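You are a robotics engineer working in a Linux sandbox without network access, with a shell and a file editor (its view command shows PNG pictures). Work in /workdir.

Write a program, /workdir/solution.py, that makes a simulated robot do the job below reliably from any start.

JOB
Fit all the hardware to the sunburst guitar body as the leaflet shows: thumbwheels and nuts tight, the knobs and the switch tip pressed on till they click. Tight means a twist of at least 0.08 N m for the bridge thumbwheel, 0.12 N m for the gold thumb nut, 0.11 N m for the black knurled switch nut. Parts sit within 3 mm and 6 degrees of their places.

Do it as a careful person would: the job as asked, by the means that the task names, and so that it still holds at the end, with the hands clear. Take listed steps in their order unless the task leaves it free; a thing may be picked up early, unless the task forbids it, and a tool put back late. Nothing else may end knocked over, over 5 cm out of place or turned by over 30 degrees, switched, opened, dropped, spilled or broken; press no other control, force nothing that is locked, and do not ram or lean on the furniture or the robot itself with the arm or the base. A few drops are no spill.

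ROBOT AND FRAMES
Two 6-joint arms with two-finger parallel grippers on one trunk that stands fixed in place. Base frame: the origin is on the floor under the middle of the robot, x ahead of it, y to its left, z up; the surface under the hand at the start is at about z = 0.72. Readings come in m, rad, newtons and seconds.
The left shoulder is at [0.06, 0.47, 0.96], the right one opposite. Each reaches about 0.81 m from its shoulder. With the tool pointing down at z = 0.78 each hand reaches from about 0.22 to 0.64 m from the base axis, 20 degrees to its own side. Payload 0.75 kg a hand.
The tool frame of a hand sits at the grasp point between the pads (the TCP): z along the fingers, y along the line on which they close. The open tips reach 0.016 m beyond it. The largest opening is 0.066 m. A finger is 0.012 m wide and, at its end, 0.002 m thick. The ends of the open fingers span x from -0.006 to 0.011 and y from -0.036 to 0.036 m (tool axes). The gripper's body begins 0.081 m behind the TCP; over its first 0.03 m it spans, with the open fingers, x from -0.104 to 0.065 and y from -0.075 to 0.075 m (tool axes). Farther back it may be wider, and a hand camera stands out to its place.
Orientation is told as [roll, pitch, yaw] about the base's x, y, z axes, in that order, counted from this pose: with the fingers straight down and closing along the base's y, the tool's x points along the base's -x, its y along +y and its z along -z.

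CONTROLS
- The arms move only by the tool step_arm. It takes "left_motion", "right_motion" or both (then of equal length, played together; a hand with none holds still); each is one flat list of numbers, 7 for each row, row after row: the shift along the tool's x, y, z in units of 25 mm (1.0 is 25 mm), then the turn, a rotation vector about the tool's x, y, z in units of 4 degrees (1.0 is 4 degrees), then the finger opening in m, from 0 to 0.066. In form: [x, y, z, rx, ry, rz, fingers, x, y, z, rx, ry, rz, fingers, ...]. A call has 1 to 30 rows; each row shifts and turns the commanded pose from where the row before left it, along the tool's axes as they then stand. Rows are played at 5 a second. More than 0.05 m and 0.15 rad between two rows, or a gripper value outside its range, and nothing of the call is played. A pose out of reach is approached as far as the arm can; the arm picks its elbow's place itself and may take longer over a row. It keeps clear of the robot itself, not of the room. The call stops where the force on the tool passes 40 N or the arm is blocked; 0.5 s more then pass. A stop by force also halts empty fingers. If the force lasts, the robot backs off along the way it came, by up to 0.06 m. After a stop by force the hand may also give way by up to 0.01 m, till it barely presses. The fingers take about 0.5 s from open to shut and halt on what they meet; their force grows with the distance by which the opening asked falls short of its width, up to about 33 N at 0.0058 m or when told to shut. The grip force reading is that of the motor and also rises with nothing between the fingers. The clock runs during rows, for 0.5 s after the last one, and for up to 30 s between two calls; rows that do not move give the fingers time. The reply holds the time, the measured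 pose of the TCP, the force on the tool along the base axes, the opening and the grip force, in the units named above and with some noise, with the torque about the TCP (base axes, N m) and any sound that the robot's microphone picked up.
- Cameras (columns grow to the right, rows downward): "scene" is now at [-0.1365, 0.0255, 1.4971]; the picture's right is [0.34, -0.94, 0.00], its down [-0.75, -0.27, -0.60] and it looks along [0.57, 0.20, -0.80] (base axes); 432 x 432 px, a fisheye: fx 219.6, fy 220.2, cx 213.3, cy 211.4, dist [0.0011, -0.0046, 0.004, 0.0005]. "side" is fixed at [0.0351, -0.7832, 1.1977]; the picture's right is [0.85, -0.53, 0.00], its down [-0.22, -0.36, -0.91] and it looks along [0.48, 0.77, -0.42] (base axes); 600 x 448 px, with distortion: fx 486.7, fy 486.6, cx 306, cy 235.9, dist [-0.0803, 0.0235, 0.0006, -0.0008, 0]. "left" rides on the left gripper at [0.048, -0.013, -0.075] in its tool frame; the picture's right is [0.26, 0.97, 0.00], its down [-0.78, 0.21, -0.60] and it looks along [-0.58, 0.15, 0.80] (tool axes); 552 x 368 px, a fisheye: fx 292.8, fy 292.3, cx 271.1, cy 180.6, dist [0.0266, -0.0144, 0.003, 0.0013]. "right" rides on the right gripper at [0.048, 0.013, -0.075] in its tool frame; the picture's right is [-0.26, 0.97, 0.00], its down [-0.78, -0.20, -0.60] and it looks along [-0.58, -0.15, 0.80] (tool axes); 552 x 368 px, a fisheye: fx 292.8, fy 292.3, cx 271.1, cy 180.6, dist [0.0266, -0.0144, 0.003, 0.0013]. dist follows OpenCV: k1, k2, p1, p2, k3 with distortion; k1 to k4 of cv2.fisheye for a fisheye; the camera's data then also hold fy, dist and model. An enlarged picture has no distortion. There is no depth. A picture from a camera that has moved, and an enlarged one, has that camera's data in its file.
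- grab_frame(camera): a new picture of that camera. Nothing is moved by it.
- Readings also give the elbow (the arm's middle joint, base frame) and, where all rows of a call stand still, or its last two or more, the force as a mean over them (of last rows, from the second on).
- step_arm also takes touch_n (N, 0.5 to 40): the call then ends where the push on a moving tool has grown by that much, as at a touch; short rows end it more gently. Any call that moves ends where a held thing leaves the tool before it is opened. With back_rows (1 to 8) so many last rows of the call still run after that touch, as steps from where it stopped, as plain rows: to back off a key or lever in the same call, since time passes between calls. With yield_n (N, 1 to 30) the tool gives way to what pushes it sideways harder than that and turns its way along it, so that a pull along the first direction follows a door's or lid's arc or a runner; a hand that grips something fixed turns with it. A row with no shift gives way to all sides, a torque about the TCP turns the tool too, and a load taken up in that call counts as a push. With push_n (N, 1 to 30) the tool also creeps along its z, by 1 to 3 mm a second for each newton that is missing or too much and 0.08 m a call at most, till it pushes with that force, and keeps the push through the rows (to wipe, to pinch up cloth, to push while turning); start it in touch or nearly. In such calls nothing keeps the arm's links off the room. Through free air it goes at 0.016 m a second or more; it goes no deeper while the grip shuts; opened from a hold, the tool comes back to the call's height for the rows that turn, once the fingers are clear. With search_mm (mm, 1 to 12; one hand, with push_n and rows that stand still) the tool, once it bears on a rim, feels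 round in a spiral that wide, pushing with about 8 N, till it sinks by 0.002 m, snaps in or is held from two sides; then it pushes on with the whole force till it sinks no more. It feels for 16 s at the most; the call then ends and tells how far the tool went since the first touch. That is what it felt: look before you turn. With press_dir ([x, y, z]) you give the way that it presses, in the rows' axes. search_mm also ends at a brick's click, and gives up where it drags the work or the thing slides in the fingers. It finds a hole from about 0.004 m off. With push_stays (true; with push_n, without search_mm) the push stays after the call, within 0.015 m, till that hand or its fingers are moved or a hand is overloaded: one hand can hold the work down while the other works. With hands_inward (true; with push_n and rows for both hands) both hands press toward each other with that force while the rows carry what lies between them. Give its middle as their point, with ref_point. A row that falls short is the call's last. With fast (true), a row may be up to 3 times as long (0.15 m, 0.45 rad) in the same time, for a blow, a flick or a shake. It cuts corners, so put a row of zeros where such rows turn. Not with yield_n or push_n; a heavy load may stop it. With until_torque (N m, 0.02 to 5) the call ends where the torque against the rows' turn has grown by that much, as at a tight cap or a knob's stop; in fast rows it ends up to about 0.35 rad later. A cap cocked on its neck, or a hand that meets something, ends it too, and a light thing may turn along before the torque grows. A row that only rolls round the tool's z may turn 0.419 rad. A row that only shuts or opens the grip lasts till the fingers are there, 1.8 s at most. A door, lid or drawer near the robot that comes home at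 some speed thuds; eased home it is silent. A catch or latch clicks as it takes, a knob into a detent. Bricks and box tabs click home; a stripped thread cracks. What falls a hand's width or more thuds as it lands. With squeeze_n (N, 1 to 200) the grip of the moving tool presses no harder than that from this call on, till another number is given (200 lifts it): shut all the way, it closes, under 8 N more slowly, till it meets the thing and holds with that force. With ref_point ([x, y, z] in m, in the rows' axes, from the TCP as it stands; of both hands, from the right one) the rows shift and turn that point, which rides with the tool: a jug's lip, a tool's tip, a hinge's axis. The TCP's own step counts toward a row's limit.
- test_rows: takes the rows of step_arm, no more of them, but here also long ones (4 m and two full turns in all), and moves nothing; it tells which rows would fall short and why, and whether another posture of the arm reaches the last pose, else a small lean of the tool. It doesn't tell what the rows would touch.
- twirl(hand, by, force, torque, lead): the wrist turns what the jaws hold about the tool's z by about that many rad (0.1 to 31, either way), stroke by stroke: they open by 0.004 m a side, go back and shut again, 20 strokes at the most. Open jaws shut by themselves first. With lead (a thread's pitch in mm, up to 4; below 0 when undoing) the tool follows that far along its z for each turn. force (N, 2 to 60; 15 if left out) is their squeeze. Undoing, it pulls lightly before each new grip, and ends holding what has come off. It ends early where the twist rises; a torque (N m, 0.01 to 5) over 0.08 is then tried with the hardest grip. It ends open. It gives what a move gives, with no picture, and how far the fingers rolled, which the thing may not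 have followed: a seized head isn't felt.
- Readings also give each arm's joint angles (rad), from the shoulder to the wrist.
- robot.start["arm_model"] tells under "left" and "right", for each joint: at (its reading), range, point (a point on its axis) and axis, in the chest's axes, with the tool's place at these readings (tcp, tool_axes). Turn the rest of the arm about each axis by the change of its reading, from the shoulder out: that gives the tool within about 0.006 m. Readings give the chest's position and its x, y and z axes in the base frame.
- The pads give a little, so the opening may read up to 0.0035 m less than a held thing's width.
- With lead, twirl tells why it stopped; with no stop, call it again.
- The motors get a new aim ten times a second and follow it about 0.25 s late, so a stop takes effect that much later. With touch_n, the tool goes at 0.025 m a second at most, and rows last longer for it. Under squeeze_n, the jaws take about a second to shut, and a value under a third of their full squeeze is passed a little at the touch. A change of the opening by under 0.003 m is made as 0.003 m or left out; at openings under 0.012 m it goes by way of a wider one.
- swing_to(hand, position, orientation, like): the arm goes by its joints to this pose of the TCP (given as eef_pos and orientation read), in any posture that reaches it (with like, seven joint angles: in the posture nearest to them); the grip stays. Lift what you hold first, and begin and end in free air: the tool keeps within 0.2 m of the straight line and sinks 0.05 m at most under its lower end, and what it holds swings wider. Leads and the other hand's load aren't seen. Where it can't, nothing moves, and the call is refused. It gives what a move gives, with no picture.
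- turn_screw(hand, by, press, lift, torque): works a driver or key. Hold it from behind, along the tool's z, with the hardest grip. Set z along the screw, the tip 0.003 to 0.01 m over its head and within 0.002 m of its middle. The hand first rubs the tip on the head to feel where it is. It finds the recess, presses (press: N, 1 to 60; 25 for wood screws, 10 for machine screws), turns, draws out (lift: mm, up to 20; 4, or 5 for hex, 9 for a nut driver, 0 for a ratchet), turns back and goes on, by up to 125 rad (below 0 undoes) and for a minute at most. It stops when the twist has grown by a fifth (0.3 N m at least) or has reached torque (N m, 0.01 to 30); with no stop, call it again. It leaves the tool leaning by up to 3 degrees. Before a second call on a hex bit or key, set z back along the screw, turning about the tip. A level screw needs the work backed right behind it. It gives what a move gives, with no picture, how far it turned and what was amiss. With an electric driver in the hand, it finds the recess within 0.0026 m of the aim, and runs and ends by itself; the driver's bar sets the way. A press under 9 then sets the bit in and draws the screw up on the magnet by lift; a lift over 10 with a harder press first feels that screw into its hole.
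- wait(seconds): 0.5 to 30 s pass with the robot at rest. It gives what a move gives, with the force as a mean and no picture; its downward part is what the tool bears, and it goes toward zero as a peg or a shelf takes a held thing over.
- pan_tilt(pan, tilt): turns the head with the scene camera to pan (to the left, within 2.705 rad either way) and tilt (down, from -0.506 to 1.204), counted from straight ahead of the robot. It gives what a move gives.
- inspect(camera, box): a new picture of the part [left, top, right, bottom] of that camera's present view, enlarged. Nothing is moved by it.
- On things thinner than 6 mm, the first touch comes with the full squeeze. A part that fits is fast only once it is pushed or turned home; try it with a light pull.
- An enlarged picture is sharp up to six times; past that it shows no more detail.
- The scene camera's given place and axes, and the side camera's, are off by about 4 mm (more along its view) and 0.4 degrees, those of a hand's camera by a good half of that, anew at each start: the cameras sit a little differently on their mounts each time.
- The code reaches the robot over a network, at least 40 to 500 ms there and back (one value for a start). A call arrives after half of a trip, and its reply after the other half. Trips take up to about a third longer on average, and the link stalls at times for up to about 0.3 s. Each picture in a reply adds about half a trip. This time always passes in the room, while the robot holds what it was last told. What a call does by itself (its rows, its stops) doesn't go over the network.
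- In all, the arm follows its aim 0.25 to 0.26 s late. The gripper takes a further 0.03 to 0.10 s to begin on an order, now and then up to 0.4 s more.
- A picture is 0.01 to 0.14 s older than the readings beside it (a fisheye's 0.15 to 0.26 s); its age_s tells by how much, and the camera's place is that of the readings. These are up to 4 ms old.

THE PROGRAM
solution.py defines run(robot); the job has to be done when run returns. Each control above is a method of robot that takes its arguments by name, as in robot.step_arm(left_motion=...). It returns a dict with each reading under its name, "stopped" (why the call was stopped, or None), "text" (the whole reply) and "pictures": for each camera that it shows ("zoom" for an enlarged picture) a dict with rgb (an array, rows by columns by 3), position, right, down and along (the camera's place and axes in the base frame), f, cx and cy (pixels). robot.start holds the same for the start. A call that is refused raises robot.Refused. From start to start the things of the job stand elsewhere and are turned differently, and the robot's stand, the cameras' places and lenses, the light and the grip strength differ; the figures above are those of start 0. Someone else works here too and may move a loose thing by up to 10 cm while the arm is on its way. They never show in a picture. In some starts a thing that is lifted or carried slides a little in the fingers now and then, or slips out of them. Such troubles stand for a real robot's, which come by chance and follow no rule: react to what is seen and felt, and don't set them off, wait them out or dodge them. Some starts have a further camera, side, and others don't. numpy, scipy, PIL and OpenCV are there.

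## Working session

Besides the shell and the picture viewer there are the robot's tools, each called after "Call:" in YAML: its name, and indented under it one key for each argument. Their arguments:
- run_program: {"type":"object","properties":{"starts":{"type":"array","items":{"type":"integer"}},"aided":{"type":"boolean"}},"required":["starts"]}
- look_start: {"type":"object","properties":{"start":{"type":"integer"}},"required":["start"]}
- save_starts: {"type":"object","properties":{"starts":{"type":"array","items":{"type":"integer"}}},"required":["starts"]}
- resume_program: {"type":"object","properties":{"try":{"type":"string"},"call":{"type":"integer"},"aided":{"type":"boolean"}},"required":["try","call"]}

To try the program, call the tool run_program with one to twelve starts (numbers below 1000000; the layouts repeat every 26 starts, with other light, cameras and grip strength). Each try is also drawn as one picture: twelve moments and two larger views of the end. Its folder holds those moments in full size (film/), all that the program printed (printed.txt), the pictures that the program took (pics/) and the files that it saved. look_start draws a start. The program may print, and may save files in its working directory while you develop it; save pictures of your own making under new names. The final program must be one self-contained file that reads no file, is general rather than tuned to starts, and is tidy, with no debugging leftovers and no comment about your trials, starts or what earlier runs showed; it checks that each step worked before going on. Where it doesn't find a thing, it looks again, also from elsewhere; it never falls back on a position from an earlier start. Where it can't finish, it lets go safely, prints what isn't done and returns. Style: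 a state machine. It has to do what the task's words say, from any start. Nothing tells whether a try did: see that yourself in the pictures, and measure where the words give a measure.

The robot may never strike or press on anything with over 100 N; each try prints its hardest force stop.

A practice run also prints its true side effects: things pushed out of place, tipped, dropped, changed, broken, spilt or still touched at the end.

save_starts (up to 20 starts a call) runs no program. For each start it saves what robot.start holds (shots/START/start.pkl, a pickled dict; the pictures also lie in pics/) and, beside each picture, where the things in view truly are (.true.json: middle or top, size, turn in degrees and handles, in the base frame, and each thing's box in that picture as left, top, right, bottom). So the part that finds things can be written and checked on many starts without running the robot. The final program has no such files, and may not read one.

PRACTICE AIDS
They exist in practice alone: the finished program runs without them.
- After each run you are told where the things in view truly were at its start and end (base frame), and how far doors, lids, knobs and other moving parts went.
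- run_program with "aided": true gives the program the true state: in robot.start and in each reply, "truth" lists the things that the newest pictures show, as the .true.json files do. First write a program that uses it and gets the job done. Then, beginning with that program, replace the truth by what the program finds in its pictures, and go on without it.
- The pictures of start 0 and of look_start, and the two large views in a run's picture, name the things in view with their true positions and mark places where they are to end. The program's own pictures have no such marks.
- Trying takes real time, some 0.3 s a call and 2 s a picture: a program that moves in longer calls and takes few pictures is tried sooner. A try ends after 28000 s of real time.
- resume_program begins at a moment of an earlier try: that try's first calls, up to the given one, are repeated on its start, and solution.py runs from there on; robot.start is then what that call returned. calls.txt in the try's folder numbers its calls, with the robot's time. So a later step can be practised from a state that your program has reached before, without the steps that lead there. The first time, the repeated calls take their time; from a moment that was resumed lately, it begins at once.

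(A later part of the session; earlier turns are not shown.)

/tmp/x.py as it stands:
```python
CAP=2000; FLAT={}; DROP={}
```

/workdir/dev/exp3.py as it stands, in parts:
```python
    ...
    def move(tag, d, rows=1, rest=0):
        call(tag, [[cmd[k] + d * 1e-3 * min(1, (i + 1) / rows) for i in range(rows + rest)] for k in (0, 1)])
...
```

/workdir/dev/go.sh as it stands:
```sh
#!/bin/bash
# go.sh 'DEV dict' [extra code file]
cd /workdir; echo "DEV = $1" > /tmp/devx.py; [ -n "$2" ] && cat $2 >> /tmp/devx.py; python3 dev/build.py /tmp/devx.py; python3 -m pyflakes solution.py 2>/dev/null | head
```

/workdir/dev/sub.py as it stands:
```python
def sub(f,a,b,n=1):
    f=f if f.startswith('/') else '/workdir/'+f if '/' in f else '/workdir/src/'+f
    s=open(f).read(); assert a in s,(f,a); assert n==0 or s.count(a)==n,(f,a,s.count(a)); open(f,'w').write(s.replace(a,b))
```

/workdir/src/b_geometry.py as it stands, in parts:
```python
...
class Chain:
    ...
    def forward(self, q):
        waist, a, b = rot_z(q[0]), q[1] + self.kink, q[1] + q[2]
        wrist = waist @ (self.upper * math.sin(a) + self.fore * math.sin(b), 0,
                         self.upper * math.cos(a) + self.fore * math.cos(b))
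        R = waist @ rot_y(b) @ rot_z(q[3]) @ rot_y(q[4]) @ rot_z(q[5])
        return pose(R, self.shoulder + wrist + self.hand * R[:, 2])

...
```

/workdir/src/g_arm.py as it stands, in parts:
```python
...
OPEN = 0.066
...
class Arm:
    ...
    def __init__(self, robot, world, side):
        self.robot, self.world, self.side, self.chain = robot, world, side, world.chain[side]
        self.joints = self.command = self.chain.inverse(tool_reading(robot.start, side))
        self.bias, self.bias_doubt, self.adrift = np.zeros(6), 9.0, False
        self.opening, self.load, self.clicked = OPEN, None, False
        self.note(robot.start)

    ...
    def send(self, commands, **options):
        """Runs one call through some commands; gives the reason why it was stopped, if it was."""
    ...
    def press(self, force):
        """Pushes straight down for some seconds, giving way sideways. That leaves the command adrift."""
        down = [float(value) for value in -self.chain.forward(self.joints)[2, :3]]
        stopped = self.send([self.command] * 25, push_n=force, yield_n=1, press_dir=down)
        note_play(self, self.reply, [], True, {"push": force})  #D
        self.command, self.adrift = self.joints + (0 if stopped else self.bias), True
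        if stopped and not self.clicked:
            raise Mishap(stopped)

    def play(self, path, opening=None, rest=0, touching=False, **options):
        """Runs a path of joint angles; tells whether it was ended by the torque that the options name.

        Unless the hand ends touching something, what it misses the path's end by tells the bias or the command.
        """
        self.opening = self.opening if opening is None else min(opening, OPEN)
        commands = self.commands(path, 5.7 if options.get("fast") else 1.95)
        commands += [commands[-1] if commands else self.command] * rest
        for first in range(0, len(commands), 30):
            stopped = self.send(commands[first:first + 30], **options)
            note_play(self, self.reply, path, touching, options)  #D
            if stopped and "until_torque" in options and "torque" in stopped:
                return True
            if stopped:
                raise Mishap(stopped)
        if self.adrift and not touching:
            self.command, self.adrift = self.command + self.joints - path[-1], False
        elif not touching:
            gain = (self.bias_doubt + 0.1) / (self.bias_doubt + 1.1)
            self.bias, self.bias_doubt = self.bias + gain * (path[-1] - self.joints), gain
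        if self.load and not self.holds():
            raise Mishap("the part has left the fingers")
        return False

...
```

```bash
cd /workdir && grep -n "push" runs/026_start28/log.txt | cut -c1-260 | head; sed -n 88,104p runs/026_start28/calls.txt | cut -c1-200; grep -n -A4 "push" runs/026_start28/log.txt | cut -c1-220 | head -40
```

```text
177:R t 162 rows 0 touch  F [-2.8 -4.8 14.9] Mz 0.06 gap 22.9 grip 33.3  {'push': 14} heard: snap
263:R t 207 rows 0 touch  F [-3.4 -6.7 15.2] Mz 0.02 gap 22.9 grip 32.7  {'push': 14} 
264:R t 213 rows 0 touch  F [-2.4 -5.4 19.7] Mz 0.02 gap 22.9 grip 32.9  {'push': 18} heard: snap
396:R t 293 rows 0 touch  F [ 2.9  1.9 11.3] Mz -0.02 gap 8.8 grip 33.2  {'push': 9} 
403:R t 299 rows 0 touch  F [-0.3  0.5 16.1] Mz 0.02 gap 8.8 grip 33.1  {'push': 14} heard: snap
88 151.2 s step_arm
89 153.2 s step_arm
90 153.2 s grab_frame
91 153.4 s inspect
92 154.6 s step_arm
93 154.7 s grab_frame
94 154.8 s inspect
95 156.4 s step_arm
96 156.5 s grab_frame
97 156.6 s inspect
98 162.3 s step_arm
99 163.5 s step_arm
100 165.3 s step_arm
101 165.3 s grab_frame
102 165.5 s inspect
103 170.9 s step_arm
104 172.8 s step_arm
177:R t 162 rows 0 touch  F [-2.8 -4.8 14.9] Mz 0.06 gap 22.9 grip 33.3  {'push': 14} heard: snap
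178-STATE RELEASE amber knob tries 1 real 389 cpu 29 pic 45
179-R t 164 rows 0 touch  F [ 0.8 -0.6 11.5] Mz -0.01 gap 30.2 grip 1.6   
180-R t 165 rows 5 miss [ -1.8  -4.4 -19.7 -27.5  10.1  -2.4] F [ 2.1  4.4 -5.5] Mz -0.08 gap 30.4 grip 1.7   
181-STATE CHECK amber knob tries 1 real 403 cpu 29 pic 45
--
263:R t 207 rows 0 touch  F [-3.4 -6.7 15.2] Mz 0.02 gap 22.9 grip 32.7  {'push': 14} 
264:R t 213 rows 0 touch  F [-2.4 -5.4 19.7] Mz 0.02 gap 22.9 grip 32.9  {'push': 18} heard: snap
265-STATE RELEASE black knob tries 1 real 606 cpu 31.2 pic 64
266-R t 214 rows 0 touch  F [ 0.2 -0.6 13.6] Mz -0.05 gap 29.9 grip 0   
267-R t 215 rows 5 miss [ -2.1  -3.5 -18.8 -13.7   8.4  -0.2] F [ 1.7  4.7 -4.1] Mz 0.02 gap 29.9 grip 0.1   
268-STATE CHECK black knob tries 1 real 617 cpu 31.2 pic 64
--
396:R t 293 rows 0 touch  F [ 2.9  1.9 11.3] Mz -0.02 gap 8.8 grip 33.2  {'push': 9} 
397-picture 91 right 293 
398-  update 91 doubt 1.49 body 0.78/478 fit 0.63/131 by [-0.1 -0.1  0.1] [-0.  0. -0.]
399-picture 92 right 1148 
400-  update 92 doubt 1.21 fit 0.76/532 by [ 0.1  0.1 -0. ] [ 0. -0.  0.]
--
403:R t 299 rows 0 touch  F [-0.3  0.5 16.1] Mz 0.02 gap 8.8 grip 33.1  {'push': 14} heard: snap
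404-STATE PRESS switch tip tries 2 real 870 cpu 36.6 pic 92
405-STATE RELEASE switch tip tries 2 real 870 cpu 36.6 pic 92
406-R t 301 rows 0 touch  F [ 1.  -0.1  0.2] Mz 0.00 gap 15.8 grip 0.1   
407-R t 303 rows 5 miss [ -8.1  -5.1 -22.6 -27.5  40.8   0.6] F [ 0.8 -0.2 -4.7] Mz 0.02 gap 15.8 grip 0.1   
```

```bash
cd /workdir && cp solution.py /tmp/sol_026.py && cat > solution.py <<'EOF'
import numpy as np, math
from scipy.spatial.transform import Rotation as Ro
def run(robot):
    def show(tag, r):
        print(tag, r["clock"], np.round(np.array(r["right_eef_pos"]) * 1e3, 1), np.round(np.degrees(r["right_orientation"]), 1), r["right_contact_force"], r["right_finger_gap"], r["stopped"])
    def R(r):
        return Ro.from_euler("xyz", r["right_orientation"]).as_matrix() @ np.diag([-1., 1, -1])
    r = robot.start; show("start", r)
    down = [float(v) for v in -R(r)[2]]
    r = robot.step_arm(right_motion=[0, 0, 0, 0, 0, 0, 0] * 15, push_n=1, yield_n=1, press_dir=down); show("ease", r)
    r = robot.step_arm(right_motion=[0, 0, 0, 0, 0, 0, 0.03]); show("open", r)
    up = [float(v) * 0.3 for v in R(r)[2]]
    r = robot.step_arm(right_motion=(up + [0, 0, 0, 0.03]) * 4 + [0, 0, 0, 0, 0, 0, 0.03]); show("up30", r)
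EOF
```

```text
(no output)
```

Call:
resume_program:
  try: "026_start28"
  call: 98

```text
start 28: the program ran to its end; ended at 168 s after 3 calls; force stops 0; side effects: none; picture: runs/027_start28/film.png
truly, at the start (base frame, m): cream twin-coil pickup middle [0.394, 0.211, 0.742], turned -151.0 degrees; pickup ring middle [0.54, 0.318, 0.733], turned -90.0 degrees; black twin-coil pickup middle [0.27, 0.254, 0.742], turned 106.0 degrees; pickup ring middle [0.425, 0.318, 0.733], turned -90.0 degrees; narrow copper coil middle [0.333, 0.256, 0.742], turned -2.0 degrees; white coil cover middle [0.544, 0.225, 0.736], turned 113.0 degrees; six-saddle bridge middle [0.52, -0.39, 0.736], turned -90.0 degrees; gold tailpiece middle [0.52, -0.465, 0.735], turned -90.0 degrees; cream switch washer middle [0.335, -0.355, 0.738], turned -90.0 degrees; barrel jack middle [0.519, -0.528, 0.743], turned -130.0 degrees; bridge thumbwheel middle [0.445, -0.355, 0.732], turned 134.0 degrees; gold thumb nut middle [0.492, -0.422, 0.735], turned -46.0 degrees; bridge thumbwheel middle [0.297, -0.416, 0.732], turned 76.0 degrees; gold thumb nut middle [0.474, -0.513, 0.735], turned -119.0 degrees; amber speed knob middle [0.336, -0.405, 0.736], turned -10.0 degrees; amber speed knob middle [0.23, -0.4, 0.727], turned -10.0 degrees
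truly, at the end (base frame, m): cream twin-coil pickup middle [0.394, 0.211, 0.742], turned -151.0 degrees; pickup ring middle [0.54, 0.318, 0.733], turned -90.0 degrees; black twin-coil pickup middle [0.27, 0.254, 0.742], turned 105.0 degrees; pickup ring middle [0.425, 0.318, 0.733], turned -90.0 degrees; narrow copper coil middle [0.333, 0.256, 0.742], turned -2.0 degrees; white coil cover middle [0.544, 0.225, 0.736], turned 113.0 degrees; six-saddle bridge middle [0.52, -0.39, 0.736], turned -90.0 degrees; gold tailpiece middle [0.52, -0.465, 0.735], turned -90.0 degrees; cream switch washer middle [0.335, -0.355, 0.738], turned -90.0 degrees; barrel jack middle [0.519, -0.528, 0.743], turned -131.0 degrees; bridge thumbwheel middle [0.445, -0.355, 0.732], turned 134.0 degrees; gold thumb nut middle [0.492, -0.422, 0.735], turned -46.0 degrees; bridge thumbwheel middle [0.297, -0.416, 0.732], turned 76.0 degrees; gold thumb nut middle [0.474, -0.513, 0.735], turned -119.0 degrees; amber speed knob middle [0.336, -0.405, 0.736], turned -10.0 degrees; amber speed knob middle [0.335, -0.028, 0.784], turned -36.0 degrees
start 162.3 [340.  -22.8 792.5] [  2.9  19.1 -29.4] [-2.1, -5.5, 16.2] 0.0229 None
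ease 165.8 [339.8 -22.9 792.6] [  3.   19.2 -29.4] [5.5, 7.3, 3.6] 0.0229 None
open 166.8 [338.4 -25.3 789.9] [  2.6  19.3 -29.6] [3.4, 2.8, 0.7] 0.0299 None
up30 168.4 [335.2 -29.7 807.6] [  1.2  19.4 -29.9] [1.2, 1.9, -4.0] 0.0299 None
```

```bash
cd /workdir && cat > /tmp/e.py <<'EOF'
exec(open('/workdir/dev/sub.py').read())
sub('g_arm.py', '''        self.bias, self.bias_doubt, self.adrift = np.zeros(6), 9.0, False
''', '''        self.bias, self.bias_doubt, self.adrift, self.pushes = np.zeros(6), 9.0, False, False
''')
sub('g_arm.py', '''        """Pushes straight down for some seconds, giving way sideways. That leaves the command adrift."""
        down = [float(value) for value in -self.chain.forward(self.joints)[2, :3]]
        stopped = self.send([self.command] * 25, push_n=force, yield_n=1, press_dir=down)
''', '''        """Pushes straight down, giving way sideways, until the next move. That leaves the command adrift."""
        down, self.pushes = [float(value) for value in -self.chain.forward(self.joints)[2, :3]], force > 1
        stopped = self.send([self.command] * (25 if self.pushes else 15), push_n=force, yield_n=1, press_dir=down)
''')
sub('g_arm.py', '''        self.opening = self.opening if opening is None else min(opening, OPEN)
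        commands = self.commands(''', '''        if self.pushes:
            self.press(1)
        self.opening = self.opening if opening is None else min(opening, OPEN)
        commands = self.commands(''')
EOF
python3 /tmp/e.py; printf 'FLAT={}; DROP={}\n' > /tmp/x.py; dev/go.sh '{}' /tmp/x.py; tail -5 solution.py; cat src/a_head.py src/b_geometry.py src/f_world.py; df -h /workdir | tail -1; du -sh runs
```

```text
2700 lines
SHOTS = False


DEV = {}
FLAT={}; DROP={}
"""Fits the hardware to the sunburst guitar body, in the order of the leaflet."""
import enum
import functools
import math

import cv2
import numpy as np

cv2.setNumThreads(1)
MM = 0.001
DEG = math.pi / 180
UP = np.array([0.0, 0.0, 1.0])


class Mishap(Exception):
    """Something did not go as planned."""


# ---------------------------------------------------------------- geometry

def unit(v):
    return v / (np.linalg.norm(v, axis=-1, keepdims=True) + 1e-12)


def dot(a, b):
    return (a * b).sum(-1)


def wrap(angle, period=2 * math.pi):
    return (angle + period / 2) % period - period / 2


def rot(vector):
    return cv2.Rodrigues(np.array(vector, float))[0]


def rot_y(angle):
    c, s = math.cos(angle), math.sin(angle)
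    return np.array([[c, 0, s], [0, 1, 0], [-s, 0, c]])


def rot_z(angle):
    c, s = math.cos(angle), math.sin(angle)
    return np.array([[c, -s, 0], [s, c, 0], [0, 0, 1]])


def rotvec(R):
    v = np.array([R[2, 1] - R[1, 2], R[0, 2] - R[2, 0], R[1, 0] - R[0, 1]]) / 2
    s, c = math.sqrt(v @ v), (R[0, 0] + R[1, 1] + R[2, 2] - 1) / 2
    if c < -0.9:
        return cv2.Rodrigues(np.ascontiguousarray(R[:3, :3]))[0].ravel()
    return v * math.atan2(s, c) / s if s > 1e-12 else v


def pose(R=None, p=None):
    T = np.eye(4)
    if R is not None:
        T[:3, :3] = R
    if p is not None:
        T[:3, 3] = p
    return T


def shift(x=0.0, y=0.0, z=0.0):
    return pose(p=(x, y, z))


def raised(T, height):
    return shift(z=height) @ T


def turned_about(T, point, vector):
    return pose(rot(vector), point) @ shift(*-point) @ T


def inv(T):
    return pose(T[:3, :3].T, -T[:3, 3] @ T[:3, :3])


def carry(T, points):
    return points @ T[:3, :3].T + T[:3, 3]


def nudge(x):
    """The pose for a shift and a rotation vector."""
    return pose(rot(x[3:]), x[:3])


def apart(a, b):
    """Shift and rotation vector from pose a to pose b, in the frame they are given in."""
    return np.r_[b[:3, 3] - a[:3, 3], rotvec(b[:3, :3] @ a[:3, :3].T)]


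def between(a, b, share):
    d = apart(a, b) * share
    return pose(rot(d[3:]) @ a[:3, :3], a[:3, 3] + d[:3])


def heading(T):
    return math.atan2(T[1, 0] - T[0, 1], T[0, 0] + T[1, 1])


def lean(T):
    return math.acos(min(1.0, max(-1.0, T[2, 2])))


def spread(shifts, turns):
    """A covariance from the standard deviations of three shifts (mm) and three turns (degrees)."""
    return np.diag(np.r_[np.ones(3) * shifts * MM, np.ones(3) * turns * DEG] ** 2)


class Chain:
    """Closed-form kinematics of one arm: waist, shoulder, elbow and a three-axis wrist."""

    def __init__(self, model, chest):
        joints = [0, 1, 3, 4, 5, 6]
        points = np.array(model["point"])[joints] + chest
        self.shoulder = points[1]
        self.upper = np.linalg.norm(points[2] - points[1])
        self.fore = np.linalg.norm(points[4] - points[2])
        self.hand = np.linalg.norm(np.array(model["tcp"]) + chest - points[4])
        self.kink = math.atan2(0.05955, 0.3)
        self.range = np.array(model["range"])[joints]

    def forward(self, q):
        waist, a, b = rot_z(q[0]), q[1] + self.kink, q[1] + q[2]
        wrist = waist @ (self.upper * math.sin(a) + self.fore * math.sin(b), 0,
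                         self.upper * math.cos(a) + self.fore * math.cos(b))
        R = waist @ rot_y(b) @ rot_z(q[3]) @ rot_y(q[4]) @ rot_z(q[5])
        return pose(R, self.shoulder + wrist + self.hand * R[:, 2])

    def wrist(self, T):
        """The wrist as seen from the shoulder, for one pose of the tool or many."""
        return T[..., :3, 3] - self.hand * T[..., :3, 2] - self.shoulder

    def stretch(self, T):
        return np.linalg.norm(self.wrist(T), axis=-1)

    def inverse(self, T):
        """Joint angles for one pose of the tool or many; beyond its reach the arm is stretched."""
        x, y, z = np.moveaxis(self.wrist(T), -1, 0)
        out, waist = np.hypot(x, y), np.arctan2(y, x)
        cosine = (out * out + z * z - self.upper ** 2 - self.fore ** 2) / (2 * self.upper * self.fore)
        bend = np.arccos(np.clip(cosine, -1, 0.9999))
        a = np.arctan2(out, z) - np.arctan2(self.fore * np.sin(bend), self.upper + self.fore * np.cos(bend))
        c, s, cw, sw = (turn(angle)[..., None] for angle in (a + bend, waist) for turn in (np.cos, np.sin))
        level, across = cw * T[..., 0, :3] + sw * T[..., 1, :3], cw * T[..., 1, :3] - sw * T[..., 0, :3]
        under, along = c * level - s * T[..., 2, :3], s * level + c * T[..., 2, :3]
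        return np.stack([waist, a - self.kink, bend + self.kink, np.arctan2(across[..., 2], under[..., 2]),
                         np.arccos(np.clip(along[..., 2], -1, 1)), np.arctan2(along[..., 1], -along[..., 0])], -1)


# ---------------------------------------------------------------- what is known of the world

class World:
    """One Gaussian estimate of the arms' and cameras' errors, the board, the body and the part in hand."""

    PLAY = 2.2e-3

    def __init__(self, start):
        chest = np.array(start["chest position"])
        self.chain = {side: Chain(start["arm_model"][side], chest) for side in SIDES}
        self.wide = {camera: View(start["pictures"][camera], camera) for camera in (*SIDES, "scene")}
        self.mount = {side: inv(tool_reading(start, side)) @ self.wide[side].read for side in SIDES}
        mount = [2.5 * MM] * 3 + [0.3 * DEG] * 3
        blocks = {"head": [4 * MM] * 3 + [0.5 * DEG] * 3, "board": [0.08, 0.08, 3 * MM, 1.0 * DEG],
                  "body": [0.08, 0.08, 1.0 * DEG], "part": [0.0] * 6}
        for side in SIDES:
            blocks.update({(side, "offset"): np.array([1.5, 1.5, 1.5, 2.5, 2.5, 2.5]) * DEG,
                           (side, "play"): [self.PLAY] * 6, (side, "mount"): mount})
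        ends = np.cumsum([len(b) for b in blocks.values()])
        self.at = {name: slice(end - len(b), end) for (name, b), end in zip(blocks.items(), ends)}
        self.x, self.cov = np.zeros(ends[-1]), np.diag(np.concatenate(list(blocks.values())) ** 2)
        self.x[self.at["board"]] = 0.5, 0.02, 0.729, 0
        self.x[self.at["body"]] = 0.5 + BODY_OFFSET[0] * MM, 0.02 + BODY_OFFSET[1] * MM, 0
        for i in (0, 1):
            a, b = self.at["board"].start + i, self.at["body"].start + i
            self.cov[a, b] = self.cov[b, a] = 0.08 ** 2 - 0.5 * (4 * MM) ** 2
        self.board_shape, self.body_shape, self.fittings = board_shape(), body_shape(), fittings_shape()
        self.body_solids, self.hardware = body_solids(), Shape()
        self.parts, self.tracked, self.joints, self.snags = [], None, {}, []

    def board(self, x=None):
        *place, turn = (self.x if x is None else x)[self.at["board"]]
        return pose(rot_z(turn), place)

    def body(self, x=None):
        x = self.x if x is None else x
        *place, turn = x[self.at["body"]]
        return pose(rot_z(turn), (*place, x[self.at["board"]][2] + BODY_TOP * MM))

    def support(self, points, margin=0):
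        """The height of table, board, mat or body under points, each grown sideways by a margin (mm)."""
        board, body = self.board(), self.body()
        flat = abs(carry(inv(board), points)[:, :2]) / MM - margin
        level = np.select([(flat < MAT_HALF).all(1), (flat < BOARD_HALF).all(1)], [MAT_THICK, 0], -BOARD_THICK)
        cell = np.clip(carry(inv(body), points)[:, :2] / MM + 300.5, 0, 599).astype(int)
        return np.maximum(board[2, 3] + level * MM, body[2, 3] + body_relief(max(margin, 0))[cell[:, 1], cell[:, 0]])

    def settled(self, kind, T):
        """A part's pose, raised or lowered until it touches what lies under it."""
        points = carry(T, kind.skin)
        return shift(z=(self.support(points) - points[:, 2]).max()) @ T

    def offsets(self, side, x=None):
        x = self.x if x is None else x
        return x[self.at[side, "offset"]] + x[self.at[side, "play"]]

    def tool(self, side, joints, x=None):
        """The true pose of a hand for the joint angles that it reads."""
        return self.chain[side].forward(joints + self.offsets(side, x))

    def lens(self, side, x=None):
        """The true pose of a hand's camera in its tool frame."""
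        return self.mount[side] @ nudge((self.x if x is None else x)[self.at[side, "mount"]])

    def eye(self, view, x=None):
        if view.camera == "scene":
            return view.read @ nudge((self.x if x is None else x)[self.at["head"]])
        return self.tool(view.camera, view.joints, x) @ self.lens(view.camera, x)

    def view(self, picture, camera, gap=0.0):
        view = View(picture, camera)
        if camera != "scene":
            view.joints, view.gap = self.chain[camera].inverse(view.read @ inv(self.mount[camera])), gap
        return view

    def loosen(self, name, deviations):
        block = self.at[name]
        self.cov[block, block] += np.diag(np.square(deviations))

    def moved(self, side, change):
        """Joints that have moved have lost part of their former play."""
        keep = np.ones(len(self.x))
        block = self.at[side, "play"]
        keep[block] = np.exp(-np.abs(change).sum() / 0.6) * np.where(abs(change) > 1e-3, 0.97, 1)
        self.x *= keep
        self.cov *= np.outer(keep, keep)
        self.loosen((side, "play"), self.PLAY * np.sqrt(1 - keep[block] ** 2))

    def frame(self, name, x=None):
        if name in SIDES:
            return self.tool(name, self.joints[name], x)
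        return self.board(x) if name == "board" else self.body(x)

    def pose_of(self, part):
        return self.frame(part.parent) @ part.local

    def loose(self, kind=None):
        return [part for part in self.parts if not part.fitted and kind in (None, part.kind)]

    def track(self, part, cov, parent=None):
        """Makes a part the one that is estimated, with a covariance in its own axes."""
        if parent:
            part.parent, part.local = parent, inv(self.frame(parent)) @ self.pose_of(part)
        block, self.tracked = self.at["part"], part
        self.cov[block], self.cov[:, block] = 0, 0
        self.cov[block, block] = part.kind.visible(cov)

    def count_as_fitted(self, part, local):
        """From now on the part serves as a landmark on the body."""
        part.fitted, part.local, self.tracked = True, local, None
        self.hardware.include(part.kind.shape, local)

    def seen_from(self, view, name, x=None):
        """A frame's pose in the camera of a view."""
        if name == view.camera:
            return inv(self.lens(name, x))
        return inv(self.eye(view, x)) @ self.frame(name, x)

    def screens(self, view, but=None, margin=1.2 * MM, parts=None):
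        """What may hide things in a view: the fingers and the parts."""
        screens = Solids()
        if view.camera != "scene":
            screens.add(fingers_shape(round(view.gap / MM)).solids, inv(self.lens(view.camera)), margin)
        axis = view.rays(view.size / 2)
        field = math.acos((view.rays(np.array([(0, 0), (1, 0), (0, 1), (1, 1)]) * view.size) @ axis).min())
        frames = {name: self.seen_from(view, name) for name in {part.parent for part in self.parts}}
        for part in self.parts if parts is None else parts:
            T = frames[part.parent] @ part.local
            middle = carry(T, part.kind.middle)
            near = math.acos(unit(middle) @ axis) < field + 1.3 * part.kind.radius / np.linalg.norm(middle)
            if part is not but and near:
                screens.add([part.kind.hull], T, margin if but is None else 0.3 * margin)
        return screens

    def fixed_sights(self, view):
        """The body, what stands on it and the board as far as the view shows them, the most telling first."""
        screens, body = self.screens(view), self.seen_from(view, "body")
        on_body = lambda x: self.seen_from(view, "body", x)
        standing = Solids().add(self.fittings.solids, body, 1 * MM)
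        bulk = Solids().add(self.body_solids, body, 6 * MM)
        sights = [Sight(view, self.body_shape, on_body, screens.joined(standing), 0.3 * MM),
                  Sight(view, self.board_shape, lambda x: self.seen_from(view, "board", x),
                        screens.joined(bulk), 0.6 * MM)]
        if view.focus[0] > 2500 * inv(body)[2, 3]:
            sights.append(Sight(view, self.fittings, on_body, screens, 0.1 * MM))
        if self.hardware.solids:
            screens = self.screens(view, parts=self.loose()).add(self.fittings.solids + self.body_solids, body, 0.3 * MM)
            sights.append(Sight(view, self.hardware, on_body, screens, 0.3 * MM))
        lengths = np.array([sight.edges(sight.place(self.x))[3].sum() for sight in sights])
        return [sights[i] for i in np.argsort(-lengths * (1, 1, 2, 2)[:len(sights)]) if lengths[i] > 60]

    def part_sight(self, view):
        part = self.tracked
        screens = self.screens(view, but=part)
        if part.parent != "board":
            body = self.seen_from(view, "body")
            screens.add(self.fittings.solids + self.body_solids, body, 0.3 * MM)
        place = lambda x: self.seen_from(view, part.parent, x) @ part.local @ nudge(x[self.at["part"]])
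        return Sight(view, part.kind.shape, place, screens)

    def doubt(self, sight, cov):
        """By how many pixels a sight's edges may lie off where they are expected."""
        points = sight.edges(sight.place(self.x))[0]
        if len(points) < 4:
            return 0.0
        D = sight.motion(self.x, np.flatnonzero(np.diag(cov)))
        cov, worst = D @ cov @ D.T, 0.0
        for point in points[::1 + len(points) // 5]:
            across = np.cross(np.eye(3), unit(point))
            rows = across @ np.hstack([np.eye(3), np.cross(np.eye(3), point).T])
            worst = max(worst, math.sqrt(np.trace(rows @ cov @ rows.T)) / np.linalg.norm(point))
        return worst * sight.view.focus[0]

    def fit(self, sights, cov):
        """The state that lays the sights' edges on their pictures; the first one leads the search."""
        doubt = self.doubt(sights[0], cov)
        start = search(sights[0], self.x, cov, 0.6) if doubt > 5 else None
        x, cov = refine(sights, self.x, cov, start, (12, 7, 4) if doubt > 5 else (8, 4))
        note_update(self, sights, doubt, x)  #D
        return x, cov

    def accept(self, x, cov):
        if self.tracked:
            self.tracked.local = self.tracked.local @ nudge(x[self.at["part"]])
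        x[self.at["part"]] = 0
        self.x, self.cov = x, cov

    def update(self, sights):
        """Takes in those sights that are borne out; tells whether any is."""
        while sights:
            estimate = self.fit(sights, self.cov)
            good = [sight for sight in sights if sight.match >= 0.33]
            if len(good) == len(sights):
                self.accept(*estimate)
                return True
            sights = good or sights[1:]
        return False

    def follow(self, sight, jumps):
        """Takes in a sight of the tracked part, allowing for ever larger jumps until it fits well."""
        best, block = (0.0, None), self.at["part"]
        for rank, jump in enumerate(jumps):
            cov = self.cov.copy()
            cov[block, block] += self.tracked.kind.visible(jump)
            estimate = self.fit([sight], cov)
            if sight.match - 0.05 * rank > best[0]:
                best = sight.match - 0.05 * rank, estimate
            if best[0] > 0.6:
                break
        sight.match = best[0]
        self.tracked.quality = sight.quality(best[1][0]) if best[1] else 0.0
        if best[0] > 0.36:
            self.accept(*best[1])
        return best[0] > 0.36

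    def find_body(self, sight):
        """Looks for the body farther and farther from where it was; tells whether it is found."""
        block = self.at["body"]
        starts = [(0, 0, 3), (0, 0, 12)] + [(x, y, 22) for x in (0, -55, 55) for y in (0, -55, 55)]
        for x, y, doubt in starts:
            mean, cov = self.x.copy(), self.cov.copy()
            mean[block] += x * MM, y * MM, 0
            cov[block, block] += np.diag([doubt * MM, doubt * MM, 0.4 * doubt * DEG]) ** 2
            estimate = refine([sight], mean, cov, search(sight, mean, cov), (12, 7, 4))
            if sight.match > 0.5 and sight.length > 400:
                trace("BODY moved", (estimate[0] - self.x)[block] * 1e3, sight.match)  #D
                self.accept(*estimate)
                return True
        trace("BODY not found")  #D
        return False

    def take_in(self, view, jumps=()):
        """Updates from what is fixed in a view, then, given jumps, from the tracked part.

        Tells whether that part is seen or, without jumps, whether the body is not missing.
        """
        self.balance_colours(view)
        sights = self.fixed_sights(view)
        self.update(sights)
        missed = [s for s in sights if s.shape is self.body_shape and view.fisheye and s.length > 600 and s.match < 0.4]
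        borne_out = any(s.match > 0.5 and s.length > 150 for s in sights if s.shape in (self.fittings, self.hardware))
        seen = not missed or borne_out or self.find_body(missed[0])
        if jumps:
            sights.append(self.part_sight(view))
            seen = self.follow(sights[-1], jumps)
        show(sights, self.x, self.tracked.kind.name if self.tracked else "")  #D
        return seen

    def balance_colours(self, view):
        """Undoes a picture's own white balance: by the board's wood, or else by the camera's last wide picture."""
        uv = (np.indices((16, 16)).reshape(2, -1).T + 0.5) / 16 * view.size
        rays, board = view.rays(uv), self.seen_from(view, "board")
        points = rays * (board[:3, 3] @ board[:3, 2] / np.minimum(rays @ board[:3, 2], -1e-3))[:, None]
        x, y = abs(carry(inv(board), points)[:, :2].T) / MM
        screens = self.screens(view).add(self.body_solids, self.seen_from(view, "body"), 5 * MM)
        wood = (x < BOARD_HALF[0] - 5) & (MAT_HALF[1] + 5 < y) & (y < BOARD_HALF[1] - 5) & ~screens.hide(points)
        wide = self.wide[view.camera]
        if wood.sum() > (8 if view.fisheye else 30):
            view.tint(WOOD_RGB / np.maximum(np.median(sample(view.rgb, uv[wood]), 0), 10))
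        elif not view.fisheye:
            view.tint((sample(wide.smooth, wide.project(rays)).mean(0) + 1) / (sample(view.rgb, uv).mean(0) + 1))
        if view.fisheye:
            self.wide[view.camera] = view

    def finger_sight(self, view):
        return Sight(view, fingers_shape(view.gap / MM), lambda x: inv(self.lens(view.camera, x)), None, 0.15 * MM)
/dev/vda        252G   12G   70G  15% /
10G	runs
```

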